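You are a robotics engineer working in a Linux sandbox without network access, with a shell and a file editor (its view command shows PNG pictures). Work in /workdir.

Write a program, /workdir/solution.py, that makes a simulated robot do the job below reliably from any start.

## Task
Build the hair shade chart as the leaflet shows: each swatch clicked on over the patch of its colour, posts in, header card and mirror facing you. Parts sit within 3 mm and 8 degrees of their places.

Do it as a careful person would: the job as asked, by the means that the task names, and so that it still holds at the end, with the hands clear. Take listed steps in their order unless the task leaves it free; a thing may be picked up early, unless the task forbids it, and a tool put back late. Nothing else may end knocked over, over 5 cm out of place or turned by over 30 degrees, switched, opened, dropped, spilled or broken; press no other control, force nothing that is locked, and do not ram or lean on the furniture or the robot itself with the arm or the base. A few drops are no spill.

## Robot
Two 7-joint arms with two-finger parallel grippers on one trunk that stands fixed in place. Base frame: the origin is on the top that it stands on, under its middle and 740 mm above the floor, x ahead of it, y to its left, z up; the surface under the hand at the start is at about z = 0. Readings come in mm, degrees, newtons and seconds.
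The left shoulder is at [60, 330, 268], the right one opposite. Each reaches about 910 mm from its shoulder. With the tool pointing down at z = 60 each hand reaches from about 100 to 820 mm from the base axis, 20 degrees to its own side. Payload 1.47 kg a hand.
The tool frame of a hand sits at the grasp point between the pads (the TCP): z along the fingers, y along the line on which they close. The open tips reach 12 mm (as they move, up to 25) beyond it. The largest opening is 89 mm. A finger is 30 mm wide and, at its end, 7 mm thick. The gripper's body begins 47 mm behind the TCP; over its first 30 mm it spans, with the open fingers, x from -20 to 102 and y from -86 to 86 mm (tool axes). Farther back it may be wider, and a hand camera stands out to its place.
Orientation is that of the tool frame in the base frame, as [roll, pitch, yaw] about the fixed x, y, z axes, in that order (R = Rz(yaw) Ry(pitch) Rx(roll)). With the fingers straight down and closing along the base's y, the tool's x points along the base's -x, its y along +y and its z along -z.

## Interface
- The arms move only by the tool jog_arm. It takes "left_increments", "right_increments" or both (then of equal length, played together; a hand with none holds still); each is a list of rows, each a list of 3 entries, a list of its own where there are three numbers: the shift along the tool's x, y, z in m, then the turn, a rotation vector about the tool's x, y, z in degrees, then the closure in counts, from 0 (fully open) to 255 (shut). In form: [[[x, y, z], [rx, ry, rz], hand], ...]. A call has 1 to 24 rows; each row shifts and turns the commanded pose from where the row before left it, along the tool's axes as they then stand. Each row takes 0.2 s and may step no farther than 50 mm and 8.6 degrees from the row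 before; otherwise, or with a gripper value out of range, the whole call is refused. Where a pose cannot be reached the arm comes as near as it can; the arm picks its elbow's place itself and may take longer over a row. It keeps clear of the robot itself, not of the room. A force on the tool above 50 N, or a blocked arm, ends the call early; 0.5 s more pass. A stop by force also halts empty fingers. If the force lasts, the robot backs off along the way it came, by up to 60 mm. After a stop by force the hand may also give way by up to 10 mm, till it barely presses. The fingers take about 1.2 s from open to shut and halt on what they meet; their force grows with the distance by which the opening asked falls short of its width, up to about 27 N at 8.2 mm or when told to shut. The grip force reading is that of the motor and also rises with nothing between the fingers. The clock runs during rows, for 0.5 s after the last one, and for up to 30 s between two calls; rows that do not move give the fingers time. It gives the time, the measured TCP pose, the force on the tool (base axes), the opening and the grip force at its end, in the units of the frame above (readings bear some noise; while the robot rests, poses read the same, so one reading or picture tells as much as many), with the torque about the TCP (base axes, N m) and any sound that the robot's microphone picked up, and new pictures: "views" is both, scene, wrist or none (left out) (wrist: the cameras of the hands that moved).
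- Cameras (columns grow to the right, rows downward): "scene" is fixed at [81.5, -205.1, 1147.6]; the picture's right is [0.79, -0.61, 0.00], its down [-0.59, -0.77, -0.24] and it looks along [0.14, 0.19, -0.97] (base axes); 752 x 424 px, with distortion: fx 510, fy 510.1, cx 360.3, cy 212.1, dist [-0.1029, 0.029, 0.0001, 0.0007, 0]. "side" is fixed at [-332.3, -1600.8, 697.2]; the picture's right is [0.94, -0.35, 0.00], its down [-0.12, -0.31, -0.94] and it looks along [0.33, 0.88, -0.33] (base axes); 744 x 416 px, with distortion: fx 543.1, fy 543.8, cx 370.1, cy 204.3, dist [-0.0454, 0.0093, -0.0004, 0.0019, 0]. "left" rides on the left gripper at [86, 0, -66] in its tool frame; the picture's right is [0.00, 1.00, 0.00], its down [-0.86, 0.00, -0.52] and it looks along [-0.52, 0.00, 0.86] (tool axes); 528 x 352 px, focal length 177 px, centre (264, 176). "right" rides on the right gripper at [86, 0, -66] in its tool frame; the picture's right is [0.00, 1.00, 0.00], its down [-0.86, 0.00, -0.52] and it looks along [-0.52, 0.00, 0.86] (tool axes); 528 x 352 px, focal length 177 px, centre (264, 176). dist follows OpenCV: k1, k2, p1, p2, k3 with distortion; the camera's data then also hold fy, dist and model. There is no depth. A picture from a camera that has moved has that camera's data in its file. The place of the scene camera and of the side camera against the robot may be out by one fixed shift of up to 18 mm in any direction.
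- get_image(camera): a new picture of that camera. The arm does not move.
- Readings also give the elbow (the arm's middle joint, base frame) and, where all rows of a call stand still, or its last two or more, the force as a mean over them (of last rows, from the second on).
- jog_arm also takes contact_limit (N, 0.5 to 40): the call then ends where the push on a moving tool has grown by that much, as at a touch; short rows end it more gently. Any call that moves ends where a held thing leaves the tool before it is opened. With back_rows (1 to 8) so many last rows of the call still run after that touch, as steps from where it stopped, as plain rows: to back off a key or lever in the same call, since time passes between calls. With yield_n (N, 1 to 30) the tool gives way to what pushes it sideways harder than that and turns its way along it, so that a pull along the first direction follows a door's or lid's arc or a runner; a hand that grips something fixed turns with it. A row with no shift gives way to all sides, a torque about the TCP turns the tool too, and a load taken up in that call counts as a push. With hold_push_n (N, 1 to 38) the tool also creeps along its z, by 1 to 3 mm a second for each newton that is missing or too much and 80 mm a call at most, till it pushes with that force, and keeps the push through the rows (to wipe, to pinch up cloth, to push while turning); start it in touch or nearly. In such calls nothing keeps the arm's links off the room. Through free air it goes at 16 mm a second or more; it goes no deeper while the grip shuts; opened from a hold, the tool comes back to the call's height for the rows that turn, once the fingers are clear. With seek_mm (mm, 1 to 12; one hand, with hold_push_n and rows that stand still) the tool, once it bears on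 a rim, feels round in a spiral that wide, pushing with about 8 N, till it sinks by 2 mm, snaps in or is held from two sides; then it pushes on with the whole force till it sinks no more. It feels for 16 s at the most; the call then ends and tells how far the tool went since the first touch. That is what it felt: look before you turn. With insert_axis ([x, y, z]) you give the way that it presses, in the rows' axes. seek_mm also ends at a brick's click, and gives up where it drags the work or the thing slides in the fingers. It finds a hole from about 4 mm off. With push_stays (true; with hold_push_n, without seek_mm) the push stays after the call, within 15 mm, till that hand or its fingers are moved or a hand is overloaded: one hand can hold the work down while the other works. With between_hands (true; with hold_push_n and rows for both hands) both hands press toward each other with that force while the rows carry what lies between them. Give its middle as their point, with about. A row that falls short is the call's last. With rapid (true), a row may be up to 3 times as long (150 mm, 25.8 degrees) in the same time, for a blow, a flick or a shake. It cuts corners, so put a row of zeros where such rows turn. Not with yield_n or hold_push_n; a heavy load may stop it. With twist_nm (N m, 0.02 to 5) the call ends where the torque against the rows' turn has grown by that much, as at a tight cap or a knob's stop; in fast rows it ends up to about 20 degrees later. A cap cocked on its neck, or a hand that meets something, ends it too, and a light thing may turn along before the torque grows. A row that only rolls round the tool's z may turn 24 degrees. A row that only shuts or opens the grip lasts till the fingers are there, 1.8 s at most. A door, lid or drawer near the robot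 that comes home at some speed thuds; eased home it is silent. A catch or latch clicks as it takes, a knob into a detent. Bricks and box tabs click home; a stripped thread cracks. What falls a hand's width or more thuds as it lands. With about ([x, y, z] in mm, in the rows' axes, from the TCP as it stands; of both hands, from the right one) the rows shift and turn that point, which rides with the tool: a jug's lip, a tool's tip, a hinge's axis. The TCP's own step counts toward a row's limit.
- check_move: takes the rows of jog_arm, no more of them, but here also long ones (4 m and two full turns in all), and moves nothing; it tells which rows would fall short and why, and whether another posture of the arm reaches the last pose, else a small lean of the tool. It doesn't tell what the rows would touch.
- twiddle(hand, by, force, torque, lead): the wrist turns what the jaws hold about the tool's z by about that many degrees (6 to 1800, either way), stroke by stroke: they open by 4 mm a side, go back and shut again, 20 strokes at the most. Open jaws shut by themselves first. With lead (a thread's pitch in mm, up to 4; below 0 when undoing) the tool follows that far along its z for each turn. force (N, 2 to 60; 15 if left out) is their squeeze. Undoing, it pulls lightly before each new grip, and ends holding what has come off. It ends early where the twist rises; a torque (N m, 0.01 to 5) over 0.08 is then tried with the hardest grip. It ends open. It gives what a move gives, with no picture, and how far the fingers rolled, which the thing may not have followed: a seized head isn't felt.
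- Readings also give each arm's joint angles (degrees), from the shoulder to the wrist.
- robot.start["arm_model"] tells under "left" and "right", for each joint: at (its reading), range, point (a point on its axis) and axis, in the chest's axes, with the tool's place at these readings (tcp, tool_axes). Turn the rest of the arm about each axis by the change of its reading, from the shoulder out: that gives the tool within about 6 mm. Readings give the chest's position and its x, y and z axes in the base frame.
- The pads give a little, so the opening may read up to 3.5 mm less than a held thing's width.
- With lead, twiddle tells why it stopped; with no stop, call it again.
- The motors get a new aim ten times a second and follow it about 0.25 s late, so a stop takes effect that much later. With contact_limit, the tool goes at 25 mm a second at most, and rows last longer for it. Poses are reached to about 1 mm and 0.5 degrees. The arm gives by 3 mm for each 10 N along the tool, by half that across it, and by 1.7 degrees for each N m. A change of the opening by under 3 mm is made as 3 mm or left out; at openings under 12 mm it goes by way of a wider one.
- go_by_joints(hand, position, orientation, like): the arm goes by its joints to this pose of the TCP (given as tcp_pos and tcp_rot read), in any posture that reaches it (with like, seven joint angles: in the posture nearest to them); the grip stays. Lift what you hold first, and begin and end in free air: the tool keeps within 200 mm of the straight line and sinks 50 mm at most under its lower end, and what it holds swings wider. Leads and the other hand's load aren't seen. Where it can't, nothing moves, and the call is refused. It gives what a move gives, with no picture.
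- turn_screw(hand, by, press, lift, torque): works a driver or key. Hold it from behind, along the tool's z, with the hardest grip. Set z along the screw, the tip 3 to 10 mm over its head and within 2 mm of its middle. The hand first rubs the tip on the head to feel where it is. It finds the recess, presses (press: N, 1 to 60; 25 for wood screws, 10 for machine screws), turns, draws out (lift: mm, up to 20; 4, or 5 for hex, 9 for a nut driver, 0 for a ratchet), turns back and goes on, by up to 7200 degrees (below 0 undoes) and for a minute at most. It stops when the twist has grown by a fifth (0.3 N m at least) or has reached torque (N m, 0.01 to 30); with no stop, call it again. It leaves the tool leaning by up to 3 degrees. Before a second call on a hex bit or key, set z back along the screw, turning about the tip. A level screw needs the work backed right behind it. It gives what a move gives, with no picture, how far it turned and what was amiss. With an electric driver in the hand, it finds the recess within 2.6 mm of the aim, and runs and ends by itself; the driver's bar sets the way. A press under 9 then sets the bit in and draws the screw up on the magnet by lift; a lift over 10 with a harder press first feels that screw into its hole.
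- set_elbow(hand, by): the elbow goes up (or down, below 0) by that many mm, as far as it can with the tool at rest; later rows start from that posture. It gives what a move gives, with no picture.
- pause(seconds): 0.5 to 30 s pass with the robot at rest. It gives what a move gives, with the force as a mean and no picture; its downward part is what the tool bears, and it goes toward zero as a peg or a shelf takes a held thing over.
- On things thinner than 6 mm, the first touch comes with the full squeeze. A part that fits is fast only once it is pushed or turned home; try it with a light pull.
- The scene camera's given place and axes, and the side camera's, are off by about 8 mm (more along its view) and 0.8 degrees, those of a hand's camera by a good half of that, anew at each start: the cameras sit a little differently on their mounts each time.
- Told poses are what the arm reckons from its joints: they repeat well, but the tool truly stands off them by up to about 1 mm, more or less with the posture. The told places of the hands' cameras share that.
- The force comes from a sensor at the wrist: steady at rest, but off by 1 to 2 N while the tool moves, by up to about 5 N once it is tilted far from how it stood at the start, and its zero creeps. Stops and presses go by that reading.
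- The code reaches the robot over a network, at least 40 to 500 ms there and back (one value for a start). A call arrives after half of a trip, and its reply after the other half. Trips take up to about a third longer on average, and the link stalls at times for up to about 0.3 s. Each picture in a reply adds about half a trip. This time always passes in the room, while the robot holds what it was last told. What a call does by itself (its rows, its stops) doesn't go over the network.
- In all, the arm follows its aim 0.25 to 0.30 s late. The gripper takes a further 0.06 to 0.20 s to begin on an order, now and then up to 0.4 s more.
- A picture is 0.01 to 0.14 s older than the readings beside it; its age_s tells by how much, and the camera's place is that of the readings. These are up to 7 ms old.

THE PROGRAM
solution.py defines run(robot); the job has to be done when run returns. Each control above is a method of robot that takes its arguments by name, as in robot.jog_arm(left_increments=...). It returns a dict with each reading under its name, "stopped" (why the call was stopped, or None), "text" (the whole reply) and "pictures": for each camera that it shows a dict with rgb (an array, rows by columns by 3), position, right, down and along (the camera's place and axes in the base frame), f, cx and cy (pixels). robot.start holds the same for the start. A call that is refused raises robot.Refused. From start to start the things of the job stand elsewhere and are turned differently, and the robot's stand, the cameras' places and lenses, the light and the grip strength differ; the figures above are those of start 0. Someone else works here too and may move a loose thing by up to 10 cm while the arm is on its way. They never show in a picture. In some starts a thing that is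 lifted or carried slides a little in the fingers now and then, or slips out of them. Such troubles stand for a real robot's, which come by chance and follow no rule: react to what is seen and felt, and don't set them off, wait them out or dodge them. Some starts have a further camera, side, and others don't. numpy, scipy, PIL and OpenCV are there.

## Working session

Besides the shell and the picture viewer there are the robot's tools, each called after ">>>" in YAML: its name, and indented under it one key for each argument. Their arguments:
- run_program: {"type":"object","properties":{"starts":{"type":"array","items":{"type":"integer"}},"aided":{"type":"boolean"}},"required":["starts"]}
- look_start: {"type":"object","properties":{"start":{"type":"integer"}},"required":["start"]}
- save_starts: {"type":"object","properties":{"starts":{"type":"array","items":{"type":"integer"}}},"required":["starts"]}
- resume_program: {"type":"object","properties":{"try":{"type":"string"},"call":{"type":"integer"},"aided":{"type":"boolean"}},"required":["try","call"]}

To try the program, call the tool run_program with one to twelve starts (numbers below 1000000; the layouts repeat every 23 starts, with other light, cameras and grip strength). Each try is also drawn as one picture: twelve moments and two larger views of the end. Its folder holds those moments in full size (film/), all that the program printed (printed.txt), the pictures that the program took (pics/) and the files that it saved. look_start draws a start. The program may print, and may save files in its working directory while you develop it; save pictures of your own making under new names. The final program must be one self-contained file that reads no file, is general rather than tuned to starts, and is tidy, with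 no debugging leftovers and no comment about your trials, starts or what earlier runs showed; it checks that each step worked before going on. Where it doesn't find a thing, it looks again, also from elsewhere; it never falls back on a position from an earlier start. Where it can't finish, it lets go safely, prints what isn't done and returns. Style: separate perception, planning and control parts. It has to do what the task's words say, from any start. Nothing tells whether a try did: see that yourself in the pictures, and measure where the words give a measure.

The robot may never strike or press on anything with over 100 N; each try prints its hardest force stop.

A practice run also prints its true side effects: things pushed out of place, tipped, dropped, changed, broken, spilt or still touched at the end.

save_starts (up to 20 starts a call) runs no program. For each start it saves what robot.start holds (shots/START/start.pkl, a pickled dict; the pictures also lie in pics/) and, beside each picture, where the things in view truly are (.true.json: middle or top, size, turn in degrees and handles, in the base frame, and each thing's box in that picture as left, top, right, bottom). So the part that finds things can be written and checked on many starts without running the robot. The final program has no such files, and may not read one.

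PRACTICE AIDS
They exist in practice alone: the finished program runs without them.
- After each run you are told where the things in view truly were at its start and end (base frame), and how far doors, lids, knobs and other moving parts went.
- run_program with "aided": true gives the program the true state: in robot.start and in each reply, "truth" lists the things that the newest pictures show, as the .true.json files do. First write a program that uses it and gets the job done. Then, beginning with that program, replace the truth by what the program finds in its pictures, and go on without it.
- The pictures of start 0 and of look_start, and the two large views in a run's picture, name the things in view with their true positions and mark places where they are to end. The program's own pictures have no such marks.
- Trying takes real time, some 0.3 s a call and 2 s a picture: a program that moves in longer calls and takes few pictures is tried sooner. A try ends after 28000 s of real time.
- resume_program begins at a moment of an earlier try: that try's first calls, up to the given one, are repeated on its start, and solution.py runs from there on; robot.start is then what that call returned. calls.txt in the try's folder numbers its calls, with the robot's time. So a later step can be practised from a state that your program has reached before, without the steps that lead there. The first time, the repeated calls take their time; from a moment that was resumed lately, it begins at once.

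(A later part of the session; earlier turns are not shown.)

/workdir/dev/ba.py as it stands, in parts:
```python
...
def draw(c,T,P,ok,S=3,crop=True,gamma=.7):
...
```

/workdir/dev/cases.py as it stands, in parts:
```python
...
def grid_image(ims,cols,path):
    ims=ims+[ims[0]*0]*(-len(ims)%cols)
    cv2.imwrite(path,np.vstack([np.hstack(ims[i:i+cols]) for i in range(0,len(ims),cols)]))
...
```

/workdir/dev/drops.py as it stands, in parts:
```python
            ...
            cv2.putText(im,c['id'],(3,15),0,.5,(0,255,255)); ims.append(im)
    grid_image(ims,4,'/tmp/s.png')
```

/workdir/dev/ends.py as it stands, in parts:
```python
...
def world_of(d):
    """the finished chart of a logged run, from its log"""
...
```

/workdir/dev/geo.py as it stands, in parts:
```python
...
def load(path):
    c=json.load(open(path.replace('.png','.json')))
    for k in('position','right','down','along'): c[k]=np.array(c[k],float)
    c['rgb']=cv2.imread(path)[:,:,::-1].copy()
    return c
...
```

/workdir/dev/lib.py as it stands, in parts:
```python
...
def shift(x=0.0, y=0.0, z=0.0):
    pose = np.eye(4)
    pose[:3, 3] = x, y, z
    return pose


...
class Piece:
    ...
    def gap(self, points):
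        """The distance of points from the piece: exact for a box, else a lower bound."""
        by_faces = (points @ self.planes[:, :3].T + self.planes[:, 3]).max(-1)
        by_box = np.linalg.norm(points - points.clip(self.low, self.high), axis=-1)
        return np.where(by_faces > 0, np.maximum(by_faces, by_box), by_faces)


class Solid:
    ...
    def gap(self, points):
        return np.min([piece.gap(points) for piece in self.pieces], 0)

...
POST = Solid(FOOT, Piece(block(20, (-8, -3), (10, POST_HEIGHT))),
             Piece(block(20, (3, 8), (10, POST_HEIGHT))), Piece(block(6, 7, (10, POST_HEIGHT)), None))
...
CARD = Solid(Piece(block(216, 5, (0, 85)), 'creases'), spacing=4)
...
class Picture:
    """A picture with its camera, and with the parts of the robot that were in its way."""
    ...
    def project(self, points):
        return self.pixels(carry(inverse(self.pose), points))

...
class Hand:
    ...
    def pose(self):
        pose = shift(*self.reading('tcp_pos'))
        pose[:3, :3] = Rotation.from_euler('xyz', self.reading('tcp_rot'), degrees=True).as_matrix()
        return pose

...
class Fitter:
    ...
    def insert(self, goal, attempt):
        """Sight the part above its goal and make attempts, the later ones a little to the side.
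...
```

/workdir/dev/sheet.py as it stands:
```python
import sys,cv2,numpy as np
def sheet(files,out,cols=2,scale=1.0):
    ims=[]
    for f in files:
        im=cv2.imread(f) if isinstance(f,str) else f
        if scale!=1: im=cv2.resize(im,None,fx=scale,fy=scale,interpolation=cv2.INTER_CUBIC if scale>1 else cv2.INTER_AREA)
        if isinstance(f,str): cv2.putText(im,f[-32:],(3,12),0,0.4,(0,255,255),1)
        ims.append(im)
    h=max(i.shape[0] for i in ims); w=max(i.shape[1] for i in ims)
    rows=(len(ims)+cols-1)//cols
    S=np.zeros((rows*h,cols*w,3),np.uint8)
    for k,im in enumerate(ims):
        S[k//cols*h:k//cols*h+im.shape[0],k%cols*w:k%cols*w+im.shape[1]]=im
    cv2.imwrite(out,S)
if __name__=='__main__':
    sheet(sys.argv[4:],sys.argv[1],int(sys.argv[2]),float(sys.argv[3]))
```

```bash
cd /workdir && cat dev/tail_log.py dev/tail_slip.py dev/ends.py dev/story.sh; ls runs/033_start103; grep -n "" runs/033_start103/log.txt | sed -n '/#37[0-9]/,/#4[89][0-9]/p' | cut -c1-220 | head -150
```

```text
# ---------------------------------------------------------------- development log (not part of the final program)
import pickle, re, time, traceback
np.set_printoptions(suppress=True, precision=1, linewidth=220)
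_LOG = open('log.txt', 'w'); _PICS = []; _N = [0]
def _note(*a): print(*a, file=_LOG, flush=True)
def _p(T): return f'{T[:3, 3]} h{heading(T):.1f} t{np.degrees(np.arccos(min(1, abs(T[2, 2])))):.1f}'
def _wrap(owner, name, after=None, before=None):
    f = getattr(owner, name) if not isinstance(owner, dict) else owner[name]
    def g(*a, **k):
        if before: before(*a, **k)
        r = f(*a, **k)
        if after: after(r, *a, **k)
        return r
    if isinstance(owner, dict): owner[name] = g
    else: setattr(owner, name, g)
def _call(r, rig, name, **k):
    _N[0] += 1
    s = k.get('hand') or ('left' if 'left_increments' in k else 'right')
    extra = {a: v for a, v in r.items() if not re.match('truth|left joints|right joints|left_|right_|chest|clock|pictures|text|stopped|head', a)}
    opt = {a: v for a, v in k.items() if a in ('contact_limit', 'hold_push_n', 'seek_mm')}
    _note(f"  #{_N[0]} {r['clock']:.0f}s {name[:2]} {s[0]}", np.array(r[s + '_tcp_pos']), 'F', np.array(r[s + '_force']), 'T', np.array(r[s + '_wrist_torque']).round(2).tolist(), 'w', r[s + '_gripper_width'], opt or '',
          (np.array(r[s + '_joint angles']) - k['like']).round() if 'like' in k and np.abs(np.array(r[s + '_joint angles']) - k['like']).max() > 8 else '', re.sub(r'stopped in (row \d+) \(\w+ hand\)', r'\1', r['stopped'] or '')[:70], str(extra).replace('tool went since the first touch', '')[:150] if extra else '')
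_wrap(Rig, 'call', _call)
_rc = Rig.call
def _rc2(rig, name, **k):
    try: return _rc(rig, name, **k)
    except rig.robot.Refused as e:
        arm = [a for a in rig.hands if a.side == k.get('hand')]
        _note('REFUSED', e, np.array(k.get('position')), *[(a.posture, np.array(k['like']), rig.planner.clearance(a, np.linspace(a.posture, k['like'], 7), a.opening)) for a in arm]); raise
Rig.call = _rc2
def _pic(r, hand):
    _N[0] += 1; _note(f'  #{_N[0]} picture {len(_PICS) - 1} {hand.side}', r.eye)
_wrap(Hand, 'picture', _pic)
_wrap(Rig, 'overview', lambda r, rig: (_N.__setitem__(0, _N[0] + 1), _note(f'  #{_N[0]} picture {len(_PICS) - 1} scene')))
_wrap(Picture, '__init__', None, lambda self, *a: _PICS.append(a))
_wrap(Trouble, '__init__', None, lambda self, *a: _note('TROUBLE', *a))
_G = globals()
_wrap(_G, 'sameness', lambda r, *a: _note('   sameness', round(r, 2)))
_wrap(_G, 'find_large', lambda r, *a: _note('LARGE', r is not None and _p(r)))
_wrap(_G, 'calibrate', lambda r, *a: _note('calib', untwist(r[0]).round(2).tolist(), _p(r[1]), round(r[2], 2)))
_wrap(_G, 'register', lambda r, w, *a: _note('   board offset', untwist(inverse(w.board.pose) @ r @ w.board.pose)))
_wrap(_G, 'fit_in_hand', lambda r, solid, pose, tool, pics: (_DEPTH.__setitem__(0, 0), _note('   in hand', len(pics), untwist(inverse(tool @ shift(z=15)) @ r[0] @ inverse(pose) @ tool @ shift(z=15)), round(r[1], 2), _true(solid, r[0]))), lambda *a: _DEPTH.__setitem__(0, 1))
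_TRUTH = []
def _true(solid, pose):
    c = carry(pose, {SWATCH: (0, -24.5, 9), POST: (0, 0, 52), MIRROR: (0, 5.5, 47), CARD: (0, 0, 42.5)}[solid])
    key = {SWATCH: 'swatch', POST: 'post', MIRROR: 'mirror', CARD: 'card'}[solid]
    near = sorted([t for t in _TRUTH if key in t['name']], key=lambda t: np.linalg.norm(c - t['centre']))[:1]
    return ''.join(f"TRUE-EST {np.array(t['centre']) - c} {(t['yaw'] - heading(pose) + 90) % 180 - 90:.1f}" for t in near)
_wrap(_G, 'find_parts', lambda r, *a: _note('parts', [(t.name, _p(t.pose)) for t in r]))
_wrap(_G, 'find_clutter', lambda r, *a: _note('clutter', [(t.solid.low[:2], t.solid.high[:2]) for t in r]))
_DEPTH = [0]
def _ref(r, solid, pose, pictures, *a, **k):
    if len(pictures) <= 3 and solid is not BOARD and not _DEPTH[0]: _note('     fit', untwist(inverse(pose) @ r[0]), round(r[1], 2))
_wrap(_G, 'refine', _ref)
_wrap(_G, 'find_parts', lambda *a: _DEPTH.__setitem__(0, 0), lambda *a: _DEPTH.__setitem__(0, 1))
_wrap(_G, 'find_stray', lambda r, w, pics, part, around: (_DEPTH.__setitem__(0, 0), _note('STRAY', part.name, _p(r[0]), r[0][2, :3].round(2).tolist(), round(r[1], 2), _true(part.solid, r[0]))), lambda *a: _DEPTH.__setitem__(0, 1))
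for _n in ('find_racked_card', 'find_dropped_card'): _wrap(_G, _n, lambda r, *a: (_DEPTH.__setitem__(0, 0), _note('CARD', r is not None and _p(r))), lambda *a: _DEPTH.__setitem__(0, 1))
_WORLDS = []
def _plan(r, e, goals):
    if r is None or e.part.fallen:
        names = {SWATCH: 'SWATCH', POST: 'POST', MIRROR: 'MIRROR', CARD: 'CARD', BOARD: 'BOARD', RACK: 'RACK', LEAFLET: 'LEAFLET'}
        pack = lambda t: (t.name, names.get(t.solid) or t.solid.corners, t.pose, t.colour, t.fitted)
        _WORLDS.append(dict(lost=pack(e.part), things=[pack(t) for t in e.world.besides(e.part)], outline=e.world.outline, goals=goals, planned=r is not None))
        pickle.dump(_WORLDS, open('worlds.pkl', 'wb'))
    _note('PLAN', e.part.name, _p(e.part.pose), *(['NONE'] if r is None else [r.arm.side, 'grip', r.grip.width, 'lean', *[int(np.degrees(np.arccos(-(p @ r.grip.tool)[2, 2].clip(-1, 1)))) for p in (e.part.pose, r.goal)], 'DRAG' if not r.grip.width else 'SKEW' if np.trace(r.grip.skew) < 3.999 else '' if r.grip in GRIPS[e.part.solid] else 'TAIL', f'cost {r.cost:.1f} = g{r.grip.cost:.1f} p{r.pick.cost:.1f} q{r.place.cost:.1f} ->', _p(r.goal)]))
_wrap(Errand, 'plan', _plan)
_wrap(Lookout, 'search', None, lambda self, lost: _note('SEARCH', [t.name for t in lost]))
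_wrap(_G, 'sits', lambda r, w, part, pics: _note('SITS' if len(pics) == 1 else 'INSPECT', part.name, r))
_run = run
def run(robot):
    gi = robot.get_image
    def get_image(**k):
        r = gi(**k); t = r.get('truth') or []
        _TRUTH[:] = t['things'] if isinstance(t, dict) else t
        return r
    robot.get_image = get_image
    t = time.process_time()
    try:
        _run(robot)
    except Exception:
        _note(traceback.format_exc()); print(traceback.format_exc()[-300:])
    finally:
        _note('cpu', time.process_time() - t)
        pickle.dump(_PICS, open('pictures.pkl', 'wb'))


# ---- dev: let some parts fall on purpose on their way, then go on as usual
_lift = Fitter.lift; _seen = []; _chance = []
def _lift2(self):
    _lift(self)
    part, hand, transfer = self.part, self.hand, _LAST[0]
    if not _chance:
        _chance.append(np.random.default_rng(int(abs(self.rig.robot.start['left_tcp_pos'][0]) * 10) + _SEED))
        _chance.append(set(_chance[0].choice(8, _SWATCHES, replace=False)) | {_chance[0].choice((8, 9, 10))})
    chance, chosen = _chance
    if part in _seen: return
    _seen.append(part)
    if part.solid is CARD or (len(_seen) - 1 not in chosen and part.solid is not MIRROR): return
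    first, last = transfer.pick.postures[-1], transfer.place.postures[-1]
    self.rig.bring(transfer.arm, *transfer.place.postures[::-2])
    share = min(1, chance.uniform(0.05, 1.25))
    between = first + share * (last - first)
    if share < 1 and self.planner.clearance(hand.arm, between[None], hand.arm.opening, hand.arm.load)[0] > 25:
        self.rig.travel(hand.arm, between)
    way = unit(np.diff(hand.arm.tool(np.array([first, last]))[:, :2, 3], axis=0)[0])
    hand.closure = int(np.interp(self.grip.release + 6, hand.WIDTHS, hand.COUNTS))
    stride = chance.choice((5, 12, 20)) if share < 1 else 1
    q, ok = hand.arm.solve(np.array([shift(*way * stride * k) @ hand.aim for k in (1, 2, 3)]), np.tile(hand.arm.posture, (3, 1)))
    if not ok.all() or self.planner.clearance(hand.arm, q, hand.arm.opening + 14, hand.arm.load).min() < 10: stride = 1
    hand.follow([shift(*way * stride * k) @ hand.aim for k in (1, 2, 3)])
    hand.jog(np.zeros((2, 6))); hand.set_opening(0)
    _note('DEV DROP', part.name, round(share, 2), stride, _p(hand.pose @ self.held))
    self.check_hold()
Fitter.lift = _lift2
_LAST = [None]; _SEED = 1; _SWATCHES = 2
_wrap(Errand, 'plan', lambda r, *a: _LAST.__setitem__(0, r))
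from tlib import *
import lib, re, os
def world_of(d):
    """the finished chart of a logged run, from its log"""
    L=open(d+'/log.txt').read()
    m=re.search(r'PLAN header card.*-> \[([^\]]*)\] h([-\d.]+)',L)
    if not m: return None
    x,y,z=map(float,m[1].split()); b=flat(x,y,float(m[2]))@shift(0,-100)
    w=World(); w.board=Thing('board',BOARD,b); w.things=[w.board]; w.floor=0
    purple=None
    w.things+=[Thing(f'sw{i}',SWATCH,b@shift(*p,BOARD_TOP),fitted=True) for i,p in enumerate(PEGS)]
    w.things+=[Thing('post',POST,b@shift(*p,SOCKET_FLOOR),fitted=True) for p in POST_SOCKETS]
    w.things+=[Thing('card',CARD,b@CARD_SEAT,fitted=True),Thing('mirror',MIRROR,b@shift(*MIRROR_SOCKET,SOCKET_FLOOR),fitted=True)]
    return w,L
def inspections(pattern):
    for d in sorted(glob.glob(f'/workdir/runs/{pattern}')):
        if not os.path.exists(d+'/pictures.pkl') or not os.path.exists(d+'/log.txt'): continue
        r=world_of(d)
        if not r: continue
        w,L=r; A=None; pics=[]; last=''; k=0
        for line in L.split('\n'):
            m=re.search(r'picture (\d+) (left|right)',line)
            if m: pics.append(int(m[1]))
            if line.startswith('INSPECT swatch for patch 1'):
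                A=A or pickle.load(open(d+'/pictures.pkl','rb'))
                yield dict(id=d.split('/')[-1]+f'.{k}',world=w,args=[A[i] for i in pics[-3:]],all=A,log=L,n=pics[-3:]); k+=1
def pics_of(w,args):
    P=[Picture(*a) for a in args]
    for p in P: register(w,p)
    return P
#!/bin/bash
# the unusual events of a run
for d in "$@"; do echo "== $d"; grep -n "PLAN\|STRAY\|DEV\|TROUBLE\|SEARCH\|REFUSED\|stopped\|CARD\|SITS.*False\|INSPECT.*False\|limit at\|Error" $d/log.txt | grep -v "SEARCH \[\]\|slipped out" | sed 's/swatch for patch/sw/; s/ F \[.*\] w / w /; s/cost \([0-9.]*\) = [^>]*->/c\1 ->/' | cut -c1-${W:-150} | awk '/PLAN/ && !/DRAG|NONE|TAIL/ && / 0\. *\] h[-0-9.]* t0.0 (left|right).* (18\.|6\.) *\] h/ {next} {print}'; done
calls.txt
film
film.png
log.txt
pics
pictures.pkl
printed.txt
solution.py
worlds.pkl
532:  #370 768s jo l [437.2 189.4 121.8] F [ 0.4  0.2 -0.1] T [-0.11, -0.03, 0.0] w 4.8 {'contact_limit': 2}  row 3: the force on the tool changed by as much as was asked; the comm 
533:  #371 770s jo l [437.2 189.4 121.8] F [ 0.1  0.1 -0.4] T [-0.02, 0.02, 0.02] w 16.0    
534:  #372 771s jo l [436.9 190.1 183.1] F [ 0.2  0.1 -0.4] T [-0.01, 0.03, 0.01] w 16.0    
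535:SEARCH []
536:PLAN mirror [540.1 -93.2   0. ] h-38.9 t0.0 left grip 58 lean 0 0  cost 1.6 = g0.0 p0.0 q0.0 -> [310.7  76.9   6. ] h-90.0 t0.0
537:  #373 772s jo l [436.8 190.  182.5] F [ 0.2  0.2 -0.7] T [-0.03, 0.02, 0.01] w 73.5    
538:  #374 776s go l [309.  285.4 630.4] F [-0.2 -0.2 -0.7] T [0.03, -0.08, 0.03] w 73.5    
539:  #375 777s go r [ 457.3 -131.3  511.2] F [ 0.4 -0.1  0.5] T [-0.01, 0.11, -0.01] w 88.8    
540:  #376 779s go r [ 309.7 -285.7  630.5] F [-0.1 -0.6  0.2] T [0.07, 0.01, 0.02] w 88.8    
541:  #377 783s go l [546.1 -85.  143.5] F [ 0.4  0.2 -0.6] T [-0.04, 0.05, 0.01] w 73.5    
542:  #378 picture 92 left [ 495.9 -150.9  207.5]
543:     fit [ 0.6 -1.   0.   0.   0.  -0.1] 0.99
544:  #379 784s jo l [546.  -86.3 143.5] F [ 0.3 -0.1 -0.6] T [0.01, 0.05, 0.01] w 73.5    
545:  #380 787s jo l [546.6 -86.2  78.2] F [-0.1  0.2 -0.5] T [-0.04, 0.0, 0.01] w 73.5 {'contact_limit': 5.0}   
546:  #381 picture 93 scene
547:   sameness 0.99
548:  #382 789s jo l [546.7 -86.3  78.7] F [ 0.   0.3 -0.7] T [-0.04, 0.02, 0.01] w 57.5    
549:  #383 791s jo l [546.8 -86.3 130.5] F [ 0.2  0.  -1.2] T [0.0, 0.03, 0.01] w 57.5    
550:  #384 793s go l [320.5  77.7 136.7] F [ 0.2  0.1 -1. ] T [-0.01, 0.02, 0.01] w 57.5    
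551:  #385 794s go l [378.6  30.1 154.1] F [ 0.1  0.3 -1.1] T [-0.04, 0.02, 0.02] w 57.5    
552:  #386 796s jo l [348.3  51.5 153.7] F [ 0.1  0.1 -0.8] T [0.0, 0.03, 0.01] w 72.5    
553:  #387 796s jo l [348.8  51.3 153.9] F [ 0.   0.  -0.7] T [0.01, 0.0, 0.01] w 72.5    
554:  #388 798s jo l [348.8  51.3 153.8] F [ 0.1  0.1 -0.6] T [-0.01, 0.02, 0.01] w 0.0    
555:DEV DROP mirror 0.76 12 [339.1  49.5  75.2] h-77.8 t0.2
556:TROUBLE the mirror slipped out
557:TROUBLE the mirror slipped out
558:TROUBLE the mirror slipped out
559:  #389 800s jo l [348.7  51.3 153.7] F [ 0.1  0.1 -0.8] T [-0.01, 0.02, 0.01] w 66.4    
560:  #390 802s jo l [349.3  50.4 213.4] F [ 0.   0.  -0.8] T [0.0, 0.01, 0.0] w 66.4    
561:SEARCH ['mirror']
562:  #391 803s jo l [349.3  50.4 213.4] F [ 0.  -0.1 -0.9] T [0.02, 0.01, 0.0] w 88.8    
563:  #392 804s go l [360.8  50.1 217. ] F [ 0.   0.1 -0.7] T [-0.03, -0.01, 0.0] w 88.8    
564:  #393 picture 94 left [276.5  47.9 278.7]
565:  #394 808s go l [336.8  64.1 216.6] F [ 0.2  0.3 -0.9] T [-0.03, 0.04, 0.0] w 88.8    
566:  #395 picture 95 left [380.6  -9.  278.7]
567:  #396 811s go l [372.7  99.2 209.6] F [-0.2  0.3 -0.7] T [-0.09, -0.02, 0.03] w 88.8    
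568:  #397 picture 96 left [421.8 186.7 238.1]
569:   board offset [-0.9  0.5 -0.1 -0.  -0.   0.1]
570:   board offset [-0.9  0.2 -0.1  0.  -0.  -0. ]
571:   board offset [-0.6  0.4  0.1 -0.  -0.   0.1]
572:STRAY mirror [420.5  31.1  16.1] h-74.6 t84.1 [-0.02, -0.99, 0.1] 0.73 TRUE-EST [-1.2  0.3  0.5] -1.4
573:  #398 819s go l [466.8  77.1 177.4] F [ 0.3  0.4 -0.3] T [-0.08, 0.02, 0.0] w 88.8    
574:  #399 picture 97 left [465.4 176.8 206.3]
575:  #400 822s go l [444.   56.2 178.2] F [ 0.   0.  -0.7] T [-0.01, 0.01, 0.0] w 88.8  [-8.  0.  8. -0. -1.  0.  1.]  
576:  #401 picture 98 left [518.4  15.1 239.6]
577:  #402 825s go l [437.4  26.5 177.5] F [ 0.2 -0.3 -0.7] T [0.05, 0.0, 0.01] w 88.8    
578:  #403 picture 99 left [351.8 -25.1 206.5]
579:   board offset [-0.9  0.   0.  -0.  -0.  -0. ]
580:   board offset [-0.9 -0.1 -0.   0.  -0.  -0. ]
581:   board offset [-0.6  0.5 -0.1 -0.  -0.   0.1]
582:STRAY mirror [420.4  31.8  16.7] h-75.1 t84.0 [-0.07, -0.99, 0.1] 0.75 TRUE-EST [-1.1 -0.  -0.1] -0.9
583:PLAN mirror [420.4  31.8  16.7] h-75.1 t84.0 left grip 0 lean 0 0 DRAG cost 5.1 = g0.0 p4.0 q0.0 -> [389.7 -42.1  16.7] h-75.1 t84.0
584:  #404 847s jo l [437.7  26.8 177.4] F [ 0.1 -0.3 -0.7] T [0.07, -0.01, 0.01] w 0.0    
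585:  #405 849s go l [485.8  49.5 145.9] F [ 0.2  0.1 -0.7] T [-0.03, 0.02, 0.01] w 0.0    
586:  #406 picture 100 left [404.1  47.3 209.9]
587:     fit [ 0.9 -0.2 -1.3  0.   0.2 -0. ] 0.9
588:  #407 850s jo l [484.7  47.6 146.1] F [ 0.2  0.2 -0.7] T [-0.03, 0.03, 0.01] w 0.0    
589:  #408 855s jo l [485.1  47.4  47.8] F [ 0.5  0.1 -0.2] T [-0.02, 0.03, 0.01] w 0.0 {'contact_limit': 5.0}  row 4: the force on the tool changed by as much as was asked; the comm 
590:  #409 picture 101 scene
591:   sameness 0.99
592:  #410 857s jo l [485.3  47.3  47.6] F [ 0.2  0.  -0.3] T [0.02, 0.01, 0.01] w 0.0 {'contact_limit': 3}  row 3: the force on the tool changed by as much as was asked; the comm 
593:  #411 861s jo l [456.1 -24.   47.2] F [1.  1.6 5. ] T [0.01, 0.14, 0.01] w 0.0 {'hold_push_n': 5}   
594:  #412 862s go l [455.9 -24.4  47.3] F [0.4 0.8 2.1] T [-0.01, 0.1, 0.01] w 0.0    
595:  #413 864s jo l [455.2 -23.2 145.7] F [ 0.4 -0.3 -0.4] T [0.04, 0.06, 0.0] w 0.0    
596:SEARCH ['mirror']
597:  #414 866s jo l [455.4 -23.4 145.5] F [ 0.1  0.  -0.4] T [0.0, 0.01, 0.01] w 88.8    
598:  #415 867s go l [452.5 -30.5 217.2] F [ 0.3  0.  -0.8] T [0.0, 0.04, 0.0] w 88.8    
599:  #416 picture 102 left [367.8 -32.9 278.6]
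600:  #417 870s go l [428.3 -16.1 216.9] F [ 0.2  0.  -0.6] T [0.01, 0.04, 0.01] w 88.8    
601:  #418 picture 103 left [471.9 -89.3 278.1]
602:  #419 873s go l [464.4  18.7 209.6] F [ 0.2  0.4 -0.5] T [-0.09, 0.04, 0.01] w 88.8    
603:  #420 picture 104 left [513.6 106.  238.1]
604:   board offset [-0.7  0.  -0.1  0.  -0.   0.1]
605:   board offset [-1.2 -0.4 -0.   0.  -0.   0. ]
606:   board offset [-0.6  0.   0.2 -0.  -0.  -0. ]
607:STRAY mirror [387.3 -29.3  17.1] h-84.6 t86.0 [0.05, -1.0, 0.07] 0.91 TRUE-EST [-0.4 -0.   0.1] 0.6
608:  #421 881s go l [450.8   3.8 177.1] F [ 0.   0.4 -0.5] T [-0.08, 0.02, 0.03] w 88.8    
609:  #422 picture 105 left [500.4  90.6 206. ]
610:  #423 884s go l [420.9  -2.3 178.4] F [-0.1  0.1 -0.8] T [-0.01, -0.01, 0.01] w 88.8    
611:  #424 picture 106 left [464.7 -75.1 239.8]
612:  #425 887s go l [401.  -25.2 176.7] F [ 0.1  0.  -0.6] T [0.01, -0.02, 0.01] w 88.8  [-11.   0.  11.  -0.  -0.   0.  -0.]  
613:  #426 picture 107 left [300.9 -27.2 205.7]
614:   board offset [-0.8  0.3  0.1 -0.  -0.  -0. ]
615:   board offset [-1.2 -0.2 -0.   0.  -0.   0. ]
616:   board offset [-1.   0.  -0.1 -0.  -0.   0. ]
617:STRAY mirror [387.4 -29.4  15.1] h-84.3 t82.7 [-0.01, -0.99, 0.13] 0.92 TRUE-EST [-0.4 -0.3 -0.6] 0.3
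618:PLAN mirror [387.4 -29.4  15.1] h-84.3 t82.7 left grip 58 lean 25 57 TAIL cost 30.3 = g17.3 p11.8 q0.0 -> [376.9 -62.1   0. ] h-84.3 t0.0
619:  #427 905s jo l [401.2 -25.1 176.8] F [ 0.1  0.  -0.6] T [0.02, -0.03, 0.01] w 73.5    
620:  #428 907s go l [461.5 -22.8 141. ] F [ 0.2  0.5 -0.6] T [-0.06, 0.08, 0.04] w 73.5    
621:  #429 picture 108 left [414.6 -31.3 234.7]
622:     fit [ 1.7 -0.1 -0.8  0.   0.  -0. ] 0.88
623:  #430 908s jo l [460.3 -25.4 141.3] F [ 0.4  0.5 -0.7] T [-0.07, 0.09, 0.05] w 73.5    
624:  #431 913s jo l [460.6 -24.3  28.2] F [ 0.   0.6 -0.5] T [-0.09, 0.03, 0.05] w 73.5 {'contact_limit': 5.0}   
625:  #432 picture 109 scene
626:   sameness 0.99
627:  #433 915s jo l [460.6 -24.2  28.3] F [ 0.1  0.5 -0.2] T [-0.07, 0.04, 0.04] w 58.0    
628:  #434 917s jo l [461.1 -23.8  79.9] F [ 0.3  0.6 -1.2] T [-0.09, 0.06, 0.05] w 58.0    
629:  #435 920s go l [373.4 -62.7 127.2] F [-0.4 -0.2 -1.1] T [0.05, -0.12, 0.03] w 58.0    
630:  #436 923s jo l [373.2 -62.9  76.2] F [ 0.1 -0.6  0.2] T [0.04, -0.15, 0.08] w 58.0 {'contact_limit': 3}  row 2: the force on the tool changed by as much as was asked; the comm 
631:  #437 924s jo l [373.1 -62.8  76.1] F [-0.4 -0.5 -0.8] T [0.07, -0.15, 0.07] w 65.5    
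632:  #438 925s jo l [373.  -61.8 136.2] F [-0.3 -0.4 -0.6] T [0.06, -0.13, 0.05] w 65.5    
633:SEARCH ['mirror']
634:  #439 927s jo l [373.1 -62.7 136. ] F [-0.5 -0.7 -0.8] T [0.09, -0.15, 0.08] w 88.4    
635:  #440 929s go l [333.5 -89.7 210. ] F [ 0.2 -0.2 -0.6] T [0.06, -0.01, 0.01] w 88.4    
636:  #441 picture 110 left [ 247.5 -141.5  238.3]
637:  #442 932s go l [368.7 -53.8 217. ] F [ 0.1  0.1 -0.7] T [-0.02, 0.01, 0.01] w 88.4    
638:  #443 picture 111 left [443.1 -95.1 278.5]
639:  #444 935s go l [382.6  -5.  209.7] F [-0.1  0.2 -0.5] T [-0.06, -0.04, 0.02] w 88.4    
640:  #445 picture 112 left [381.3  94.5 238.8]
641:   board offset [-0.9  0.2 -0.  -0.  -0.  -0. ]
642:   board offset [-1.1 -0.  -0.  -0.  -0.  -0. ]
643:   board offset [-0.9 -0.2 -0.  -0.  -0.   0.1]
644:STRAY mirror [377.  -60.6   0. ] h-85.5 t0.0 [0.0, 0.0, 1.0] 0.91 TRUE-EST [-0.4  0.2  0. ] 0.5
645:PLAN mirror [377.  -60.6   0. ] h-85.5 t0.0 right grip 58 lean 0 0  cost 1.0 = g0.0 p0.0 q0.0 -> [310.7  76.9   6. ] h-90.0 t0.0
646:  #446 942s jo r [ 309.5 -286.   629.8] F [-0.4 -0.4  0.5] T [0.02, -0.01, 0.01] w 72.9    
647:  #447 945s go l [222.9 136.  629.9] F [ 0.   0.2 -0.5] T [-0.03, -0.05, 0.01] w 88.4    
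648:  #448 949s go r [386.  -59.6 142.4] F [-0.2 -1.   0.2] T [0.12, -0.01, -0.01] w 72.9    
649:  #449 picture 113 right [297.5 -66.5 218.8]
650:     fit [-0.7  0.3  0.   0.   0.   0.3] 0.99
651:  #450 950s jo r [387.2 -58.9 143.2] F [ 0.  -0.5  0.3] T [0.07, 0.02, -0.01] w 72.9    
652:  #451 953s jo r [386.8 -59.5  78.6] F [ 0.  -0.4  0.8] T [0.05, 0.02, 0.0] w 72.9 {'contact_limit': 5.0}   
653:  #452 picture 114 scene
654:   sameness 0.99
655:  #453 955s jo r [386.9 -59.5  79. ] F [-0.3 -0.4  0.8] T [0.06, -0.03, 0.0] w 57.5    
656:  #454 957s jo r [386.6 -59.6 130.6] F [-0.1 -0.5 -0.2] T [0.05, -0.02, -0.01] w 57.5    
657:  #455 959s go r [320.9  76.3 136.6] F [-0.3 -1.   0.3] T [0.12, -0.03, 0.0] w 57.5    
658:  #456 961s jo r [320.8  76.4 136.6] F [-0.1 -0.8  0.3] T [0.1, -0.01, 0.0] w 57.5    
659:  #457 962s go l [276.3 252.2 400.6] F [ 0.2  0.  -0.5] T [-0.01, 0.03, 0.02] w 88.4    
660:  #458 964s go l [319.9 203.1 239.1] F [-0.3  0.6 -0.6] T [-0.12, -0.06, 0.06] w 88.4    
661:  #459 picture 115 right [231.4  75.9 212. ]
662:  #460 picture 116 left [318.9 305.5 223.2]
663:   board offset [ 0.8 -0.1  0.  -0.   0.   0. ]
664:   board offset [-0.9  0.2  0.  -0.  -0.   0.1]
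665:   in hand 2 [-0.9  0.7  0.6 -0.1  1.  -0.2] 0.9 TRUE-EST [-1.2  0.6 -0.5] -0.4
666:  #461 967s jo r [319.7  77.  102.9] F [-0.2 -0.4  0.1] T [0.05, -0.02, 0.01] w 57.5 {'contact_limit': 5.0}   
667:  #462 969s jo r [320.3  76.7  85. ] F [ 0.  -2.   4.2] T [0.02, 0.09, 0.02] w 57.5 {'contact_limit': 8}   
668:  #463 970s jo r [320.3  76.6  85. ] F [ 0.  -0.7  0.9] T [0.09, 0.03, 0.0] w 66.4    
669:  #464 971s jo r [319.   77.  142.8] F [ 0.  -0.4  0.5] T [0.04, 0.02, 0.01] w 66.4    
670:  #465 picture 117 right [228.9  77.7 217.8]
671:   board offset [ 1.   0.1 -0.1  0.   0.  -0. ]
672:     fit [-0.3  0.  -0.   0.1  0.3 -0. ] 0.66
673:SITS mirror True
674:  #466 974s go l [309.5 286.5 629.5] F [-0.2 -0.2 -0.7] T [0.02, -0.09, 0.02] w 88.4    
675:  #467 977s go r [ 401.  -133.5  395.1] F [-0.1 -0.4  0.2] T [0.06, 0.0, 0.0] w 66.4    
676:  #468 980s go l [319.9 259.1 248.4] F [-0.1  0.3 -0.5] T [-0.06, -0.03, 0.02] w 88.4    
677:  #469 picture 118 left [318.1 359.  276.9]
678:  #470 981s jo r [ 401.  -133.2  394.8] F [ 0.  -0.5  0.2] T [0.06, 0.02, 0.0] w 88.8    
679:  #471 984s go l [258.9 444.9 401.1] F [ 0.   0.1 -0.5] T [-0.02, 0.0, 0.01] w 88.4    
680:  #472 986s go r [353.6 133.2 248.8] F [-0.3 -0.3  0.3] T [0.02, -0.03, -0.02] w 88.8    
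681:  #473 picture 119 right [410.   38.5 286.5]
```

```bash
cd /workdir && sed -n 470,532p runs/033_start103/log.txt | cut -c1-200; cat dev/cases.py dev/tlib.py | head -80
```

```text
   sameness 0.99
  #325 696s jo r [168.5  -4.5  87.8] F [ 0.5 -0.6  0.4] T [0.09, 0.08, -0.01] w 16.0    
  #326 697s jo r [167.8  -4.7 139.5] F [ 0.2 -0.3 -0.2] T [0.04, 0.04, 0.01] w 16.0    
  #327 702s go r [438.1  77.9 145.2] F [-0.1 -0.9  0.1] T [0.12, -0.02, -0.01] w 16.0    
  #328 703s jo r [438.   77.8 145.3] F [-0.2 -0.7  0.3] T [0.1, -0.04, -0.01] w 16.0    
  #329 705s jo l [437.7 300.4 150.4] F [ 0.1  0.1 -0.6] T [-0.02, 0.02, 0.01] w 88.8    
  #330 709s go l [287.8 308.2 401.4] F [ 0.2  0.3 -0.3] T [-0.04, 0.03, 0.01] w 88.8    
  #331 712s go l [281.2 129.1 292.5] F [-0.4 -0.2 -0.5] T [0.03, -0.09, 0.03] w 88.8    
  #332 714s go l [310.8  78.5 232.4] F [-0.7 -0.1 -0.5] T [0.03, -0.13, 0.03] w 88.8    
  #333 picture 83 right [438.6 -10.8 221.4]
  #334 picture 84 left [207.8  75.9 216.1]
   board offset [ 0.4 -0.1  0.1 -0.  -0.   0. ]
   board offset [-0.8 -0.4 -0.2 -0.  -0.   0.1]
   in hand 2 [-1.4  0.1 -0.7 -0.2  0.1  0. ] 0.98 TRUE-EST [-0.9 -0.7 -0.5] -0.0
  #335 716s jo r [437.8  77.1 110.8] F [-0.1 -0.4  0. ] T [0.07, -0.01, -0.01] w 16.0 {'contact_limit': 5.0}   
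  #336 718s jo r [438.4  77.9  93.7] F [-1.3 -1.8  5.8] T [-0.06, 0.08, -0.02] w 16.0 {'contact_limit': 8}   
  #337 720s jo r [438.4  77.8  93.7] F [-0.3 -0.5  0.7] T [0.07, -0.04, -0.01] w 23.9    
  #338 721s jo r [437.1  76.6 149.9] F [-0.1 -0.4 -0.1] T [0.05, -0.03, -0.01] w 23.9    
  #339 picture 85 right [437.7 -11.7 226.2]
   board offset [ 0.1  0.3  0.1 -0.1 -0.  -0. ]
     fit [-1.1 -0.1 -0.  -0.4  0.2  0.2] 0.76
SITS post True
SEARCH []
PLAN header card [462.2 509.8   4.3] h-90.0 t2.4 left grip 5 lean 2 0  cost 1.1 = g0.0 p0.0 q0.0 -> [437.7 190.2  41.5] h-90.0 t0.0
  #340 723s jo l [311.2  78.4 232.7] F [-0.3 -0.2 -0.6] T [0.04, -0.09, 0.03] w 31.9    
  #341 725s go l [138.5 114.  401.6] F [ 0.2  0.  -0.7] T [0.01, 0.02, 0.01] w 31.9    
  #342 726s go l [147.3  91.4 630.4] F [-0.2  0.5 -0.4] T [-0.08, -0.04, 0.01] w 31.9    
  #343 730s go r [ 447.8 -261.7  395.6] F [-0.6 -0.4  0.3] T [0.05, -0.08, -0.01] w 23.9    
  #344 732s go l [460.6 164.9 418.4] F [ 0.3  0.2 -0.5] T [-0.02, 0.01, 0.0] w 31.9    
  #345 734s go l [468.3 509.1 146.6] F [ 0.2  0.1 -0.7] T [-0.01, 0.03, 0.01] w 31.9    
  #346 picture 86 left [469.9 590.9 211. ]
     fit [ 0.  0.  0. -0.  0.  0.] 0.0
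  #347 736s jo l [468.3 510.  146.7] F [ 0.1  0.  -0.5] T [-0.01, 0.02, 0.0] w 31.9    
  #348 740s jo l [465.7 509.7  84.8] F [ 0.2  0.1 -0.4] T [-0.01, 0.04, 0.01] w 31.9 {'contact_limit': 5.0}   
  #349 picture 87 scene
   sameness 0.99
  #350 741s jo l [466.6 509.7  85.2] F [ 2.5  0.1 -0.4] T [-0.02, -0.21, 0.02] w 4.8    
  #351 743s jo l [465.9 509.8 190.5] F [ 0.2  0.2 -0.5] T [-0.03, 0.04, 0.01] w 4.8    
  #352 746s go l [437.5 190.3 227. ] F [ 0.2  0.4 -0.6] T [-0.07, 0.03, 0.0] w 4.8    
  #353 748s jo r [ 447.8 -261.6  395.4] F [-0.1  0.   0.7] T [0.0, -0.01, -0.01] w 88.8    
  #354 752s go r [357.8  75.2 380.1] F [-0.2  0.1  0.6] T [-0.04, 0.04, -0.04] w 88.8    
  #355 753s go r [328.  126.9 319.9] F [ 0.1 -0.7  0.6] T [0.02, 0.07, 0.04] w 88.8    
  #356 754s jo l [437.8 193.7 208.2] F [ 0.1  0.3 -0.5] T [-0.04, 0.01, 0.01] w 4.8    
  #357 picture 88 left [436.3 279.3 266.8]
  #358 picture 89 right [226.9  68.6 307.8]
   board offset [-0.9 -0.1  0.1 -0.  -0.  -0. ]
   board offset [ 1.3 -0.2 -0.  -0.  -0.   0. ]
   in hand 2 [-1.4  0.4 -0.1 -0.2  0.  -0. ] 0.88 TRUE-EST [-0.4  0.2 -0.2] -0.2
  #359 756s jo l [436.8 193.5 202.4] F [ 0.1  0.  -0.4] T [0.01, 0.01, 0.01] w 4.8    
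  #360 picture 90 left [435.3 279.6 261. ]
  #361 picture 91 right [226.9  68.6 307.8]
   board offset [-0.7  0.   0.1 -0.   0.   0. ]
   board offset [ 1.2 -0.2 -0.  -0.  -0.   0. ]
   in hand 2 [-0.9  0.4 -0.2 -0.4 -0.1  0. ] 0.93 TRUE-EST [-0.5  0.2 -0.5] -0.2
  #362 758s jo l [437.4 193.4 194.1] F [ 0.   0.2 -0.5] T [-0.03, 0.0, 0.01] w 4.8 {'contact_limit': 3}   
  #363 759s jo l [436.9 193.4 189. ] F [ 0.4  0.2 -0.7] T [-0.03, 0.04, 0.0] w 4.8 {'contact_limit': 3}   
  #364 760s jo l [437.  199.2 188.9] F [ 0.   0.2 -0.8] T [-0.04, -0.02, 0.01] w 4.8 {'contact_limit': 3}   
  #365 761s jo l [436.7 194.2 183.9] F [ 0.3  0.1 -0.7] T [-0.02, 0.02, 0.01] w 4.8 {'contact_limit': 3}   
  #366 762s jo l [437.5 193.  181.5] F [ 0.5  0.7 -0.5] T [-0.09, 0.05, 0.01] w 4.8 {'contact_limit': 3}   
  #367 763s jo l [437.3 189.4 178.7] F [ 0.1  0.  -0.6] T [0.0, 0.02, 0.01] w 4.8 {'contact_limit': 3}   
  #368 764s jo l [436.9 189.7 172.5] F [ 0.3  0.  -0.5] T [-0.01, 0.03, 0.01] w 4.8 {'contact_limit': 3}   
  #369 767s jo l [437.  189.6 124.4] F [ 0.5  0.3 -0.5] T [-0.02, -0.05, -0.02] w 4.8 {'contact_limit': 8}   
  #370 768s jo l [437.2 189.4 121.8] F [ 0.4  0.2 -0.1] T [-0.11, -0.03, 0.0] w 4.8 {'contact_limit': 2}  row 3: the force on the tool changed by as much as was asked; the comm 
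from tlib import *
import lib
def unpack(t):
    name,solid,pose,colour,fitted=t
    return Thing(name,getattr(lib,solid) if isinstance(solid,str) else Solid(Piece(solid,None)),pose,colour,None,fitted)
NAMES='black brown gold silver purple red orange pink'.split()
def cases(pattern='023_*'):
    for d in sorted(glob.glob(f'/workdir/runs/{pattern}')):
        A=pickle.load(open(d+'/pictures.pkl','rb'))
        for i,c in enumerate(pickle.load(open(d+'/cases.pkl','rb'))):
            w=World(); w.things=[unpack(t) for t in c['things']]; w.board=w.things[0]; w.outline=c['outline']; w.floor=0
            w.table_sides=ConvexHull(w.outline).equations; w.walls=ConvexHull(np.r_[w.outline,[(-450,-560),(-450,560)]]).equations
            lost=unpack(c['lost']); key=NAMES[int(lost.name[-1])-1] if lost.solid is SWATCH else lost.name
            T=sorted([t for t in c['truth'] if key in t['name']],key=lambda t:(t['centre'][2]>45)*200+np.linalg.norm(np.array(t['centre'][:2])-lost.pose[:2,3]))
            yield dict(id=d.split('start')[1]+'.'+str(i),world=w,lost=lost,key=key,true=T[0] if T else None,args=[A[n] for n in c['pictures']],parts=[unpack(t) for t in c['parts']],goals=c['goals'],survey=A[:16])
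def crop(p,things,centre,half=55,S=3,out=200):
    u,v=(p.project(np.array([centre]))[0]+.5)*S; r=int(70*p.lens[0,0]/np.linalg.norm(p.eye-centre)*S)
    return cv2.resize(cv2.getRectSubPix(draw(p,things,S),(2*r,2*r),(float(u),float(v))),(out,out),interpolation=cv2.INTER_AREA)
def grid_image(ims,cols,path):
    ims=ims+[ims[0]*0]*(-len(ims)%cols)
    cv2.imwrite(path,np.vstack([np.hstack(ims[i:i+cols]) for i in range(0,len(ims),cols)]))
ALL=[]
def _one(a): return a[0](ALL[a[1]])
def each(f,ids=None):
    from multiprocessing import Pool
    cv2.setNumThreads(1)
    ALL[:]=[c for c in cases() if not ids or c['id'] in ids or c['key'] in ids]
    with Pool(2) as pool: yield from pool.imap(_one,[(f,i) for i in range(len(ALL))])
import sys,pickle,json,glob,time,re; sys.path.insert(0,'/workdir/dev')
from lib import *
from sheet import sheet
np.set_printoptions(suppress=True,precision=2,linewidth=200)
def truth(s):
    th={}
    for f in glob.glob(f'/workdir/shots/{s%23}/pics/*.true.json'):
        for t in json.load(open(f))['things']: th[t['name']+str(t['centre'])]=t
    if s%23==12: th['x']=dict(name='silver hair swatch',centre=[32,434,9],yaw=-20)
    out=[]
    for t in th.values():
        n=t['name']; T=flat(*t['centre'][:2],t['yaw'])
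        if 'swatch' in n: out.append((n.split()[0],T@shift(y=24.5)))
        elif 'post' in n: out.append(('post',T))
        elif 'mirror' in n: out.append(('mirror',T@shift(y=-5.5)))
        elif 'card' in n: out.append(('card',T@shift(z=4)))
        elif 'leaflet' in n: out.append(('leaflet',T@shift(y=-96)))
        else: out.append(('carton',T))
    return out
def pics(run): return [Picture(*a) for a in pickle.load(open(f'/workdir/runs/{run}/pictures.pkl','rb'))]
def err(T,U,sym=360):
    d=inverse(U)@T; return np.r_[d[:3,3],(heading(d)+sym/2)%sym-sym/2].round(1)
def draw(p,things,S=2,gamma=.7):
    im=cv2.resize(((p.rgb[:,:,::-1]/255.)**gamma*255).astype(np.uint8),None,fx=S,fy=S,interpolation=cv2.INTER_CUBIC)
    for solid,pose in things:
        P,_=solid.seen_edges(carry(inverse(pose),p.eye)); uv=p.project(carry(pose,P)); uv=uv[p.shows(uv)]
        for u,v in (uv+.5)*S: im[int(v),int(u)]=(0,255,255)
    return im
```

```bash
cd /workdir && cat > /tmp/v.py <<'E'
import sys; sys.path.insert(0,'/workdir/dev')
from ends import *
from cases import grid_image
w,L=world_of('/workdir/runs/033_start103')
A=pickle.load(open('/workdir/runs/033_start103/pictures.pkl','rb'))
post=w.board.pose@shift(-112,100,60)
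ims=[]
for i in (92,93,94,95,96,97,101,104,109,112,114,115,116,117,118):
    p=Picture(*A[i]); c=(w.board.pose@shift(-60,100,60))[:3,3]
    u,v=(p.project(np.array([c]))[0]+.5)*3; r=int(3*130*p.lens[0,0]/np.linalg.norm(p.eye-c))
    im=draw(p,[(t.solid,t.pose) for t in w.things if t.solid in (POST,CARD)],3)
    try: im=cv2.resize(cv2.getRectSubPix(im,(2*r,2*r),(float(u),float(v))),(300,300),interpolation=cv2.INTER_AREA)
    except Exception as e: im=np.zeros((300,300,3),np.uint8)
    cv2.putText(im,str(i),(5,20),0,.6,(0,0,255),2); ims.append(im)
grid_image(ims,5,'/tmp/s.png')
E
python3 /tmp/v.py
```

```text
(no output)
```

View /tmp/s.png

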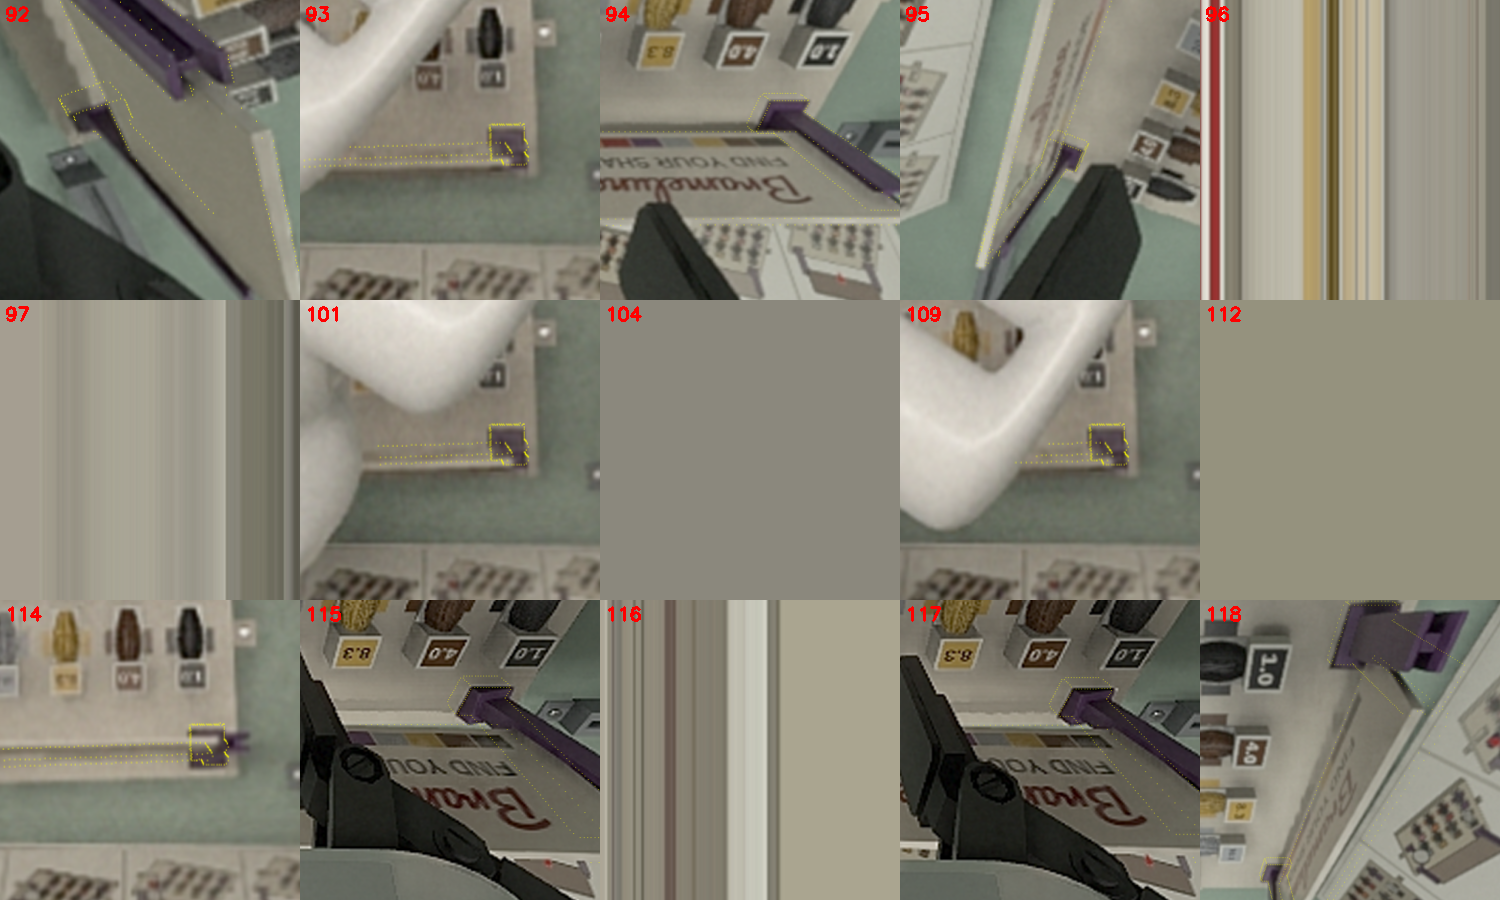

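```bash
cd /workdir && sed -n 428,452p runs/033_start103/calls.txt | cut -c1-420; cat dev/fake.py; ls runs/033_start103/film runs/033_start103/pics | head -40
```

```text
428 906.8 s go_by_joints
429 906.9 s get_image
430 907.9 s jog_arm
431 913.0 s jog_arm
432 913.1 s get_image
433 915.3 s jog_arm
434 916.7 s jog_arm
435 920.0 s go_by_joints
436 923.0 s jog_arm
437 924.3 s jog_arm
438 925.3 s jog_arm
439 926.9 s jog_arm
440 928.9 s go_by_joints
441 929.0 s get_image
442 931.8 s go_by_joints
443 931.9 s get_image
444 934.7 s go_by_joints
445 934.8 s get_image
446 942.0 s jog_arm
447 945.1 s go_by_joints
448 948.8 s go_by_joints
449 948.9 s get_image
450 949.9 s jog_arm
451 953.1 s jog_arm
452 953.2 s get_image
"""kinematic stand-in for the robot: returns the start pictures, moves exactly"""
import sys,pickle; sys.path.insert(0,'dev')
import numpy as np
from scipy.spatial.transform import Rotation
class Fake:
    class Refused(Exception): pass
    def __init__(s,n,lib):
        s.start=pickle.load(open(f'shots/{n}/start.pkl','rb')); s.d=dict(s.start); s.L=lib; s.arms={k:lib.Arm(k,s.start) for k in('left','right')}; s.n=0
    def put(s,k,q):
        T=s.arms[k].tool(np.array([q]))[0]; s.d=dict(s.d); s.n+=1
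        s.d.update({k+'_joint angles':list(q),k+'_tcp_pos':T[:3,3],k+'_tcp_rot':Rotation.from_matrix(T[:3,:3]).as_euler('xyz',degrees=True)}); return s.d
    def go_by_joints(s,hand,position,orientation,like): return s.put(hand,like)
    def jog_arm(s,**kw):
        for k,a in s.arms.items():
            if k+'_increments' in kw:
                q=np.array([s.d[k+'_joint angles']]); T=a.tool(q)[0]
                for r in kw[k+'_increments']: T=T@s.L.twist(np.r_[np.array(r[0])*1000,r[1]])
                s.put(k,a.solve(T[None],q)[0][0])
        return s.d
    def get_image(s,camera):
        T=s.arms[camera].tool(np.array([s.d[camera+'_joint angles']]))[0]@s.L.CAMERA_MOUNT; p=dict(s.start['pictures'][camera])
        p.update(position=T[:3,3],right=T[:3,0],down=T[:3,1],along=T[:3,2]); return {'pictures':{camera:p}}
runs/033_start103/film:
00_0s.png
01_66s.png
02_109s.png
03_193s.png
04_269s.png
05_411s.png
06_513s.png
07_630s.png
08_732s.png
09_847s.png
10_913s.png
11_1092s.png

runs/033_start103/pics:
000_left.json
000_left.png
000_right.json
000_right.png
000_scene.json
000_scene.png
000_side.json
000_side.png
006_left.json
006_left.png
009_right.json
009_right.png
011_left.json
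011_left.png
014_right.json
014_right.png
017_left.json
017_left.png
019_right.json
019_right.png
022_left.json
022_left.png
024_right.json
024_right.png
027_left.json
```

```bash
cd /workdir && cat > /tmp/v.py <<'E'
import sys; sys.path.insert(0,'/workdir/dev')
from ends import *
from cases import grid_image
w,L=world_of('/workdir/runs/033_start103')
A=pickle.load(open('/workdir/runs/033_start103/pictures.pkl','rb'))
ims=[]
T=[t for t in w.things if t.solid in (POST,CARD)]
for i in (109,110,111,112,113,114):
    p=Picture(*A[i])
    im=cv2.resize(draw(p,[(t.solid,t.pose) for t in T],2),(750,460),interpolation=cv2.INTER_AREA)
    cv2.putText(im,str(i),(5,20),0,.6,(0,0,255),2); ims.append(im)
    S=A[i][2]
    print(i,[ (t.name,round((t.gap(S[:,:3])-S[:,3]).min(),1), S[(t.gap(S[:,:3])-S[:,3]).argmin()]) for t in T])
grid_image(ims,2,'/tmp/s.png')
E
python3 /tmp/v.py
```

```text
109 [('post', np.float64(233.5), array([478.31,  48.85,  82.48,  12.  ])), ('post', np.float64(25.9), array([478.31,  48.85,  82.48,  12.  ])), ('card', np.float64(38.6), array([478.31,  48.85,  82.48,  12.  ]))]
110 [('post', np.float64(299.4), array([ 59.8, 330. ,   0. ,  64. ])), ('post', np.float64(312.6), array([ 277.64, -121.69,  368.04,   42.  ])), ('card', np.float64(311.2), array([ 277.64, -121.69,  368.04,   42.  ]))]
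111 [('post', np.float64(299.4), array([ 59.8, 330. ,   0. ,  64. ])), ('post', np.float64(267.1), array([373.38, -56.34, 387.2 ,  42.  ])), ('card', np.float64(259.6), array([373.38, -56.34, 387.2 ,  42.  ]))]
112 [('post', np.float64(299.4), array([ 59.8, 330. ,   0. ,  64. ])), ('post', np.float64(220.3), array([381.95,  57.46, 367.65,  42.  ])), ('card', np.float64(206.2), array([381.95,  57.46, 367.65,  42.  ]))]
113 [('post', np.float64(299.4), array([ 59.8, 330. ,   0. ,  64. ])), ('post', np.float64(201.1), array([386.07, -59.13, 312.42,  42.  ])), ('card', np.float64(196.7), array([386.07, -59.13, 312.42,  42.  ]))]
114 [('post', np.float64(274.3), array([380.17,  11.45, 136.87,  12.  ])), ('post', np.float64(68.0), array([380.17,  11.45, 136.87,  12.  ])), ('card', np.float64(78.2), array([380.17,  11.45, 136.87,  12.  ]))]
```

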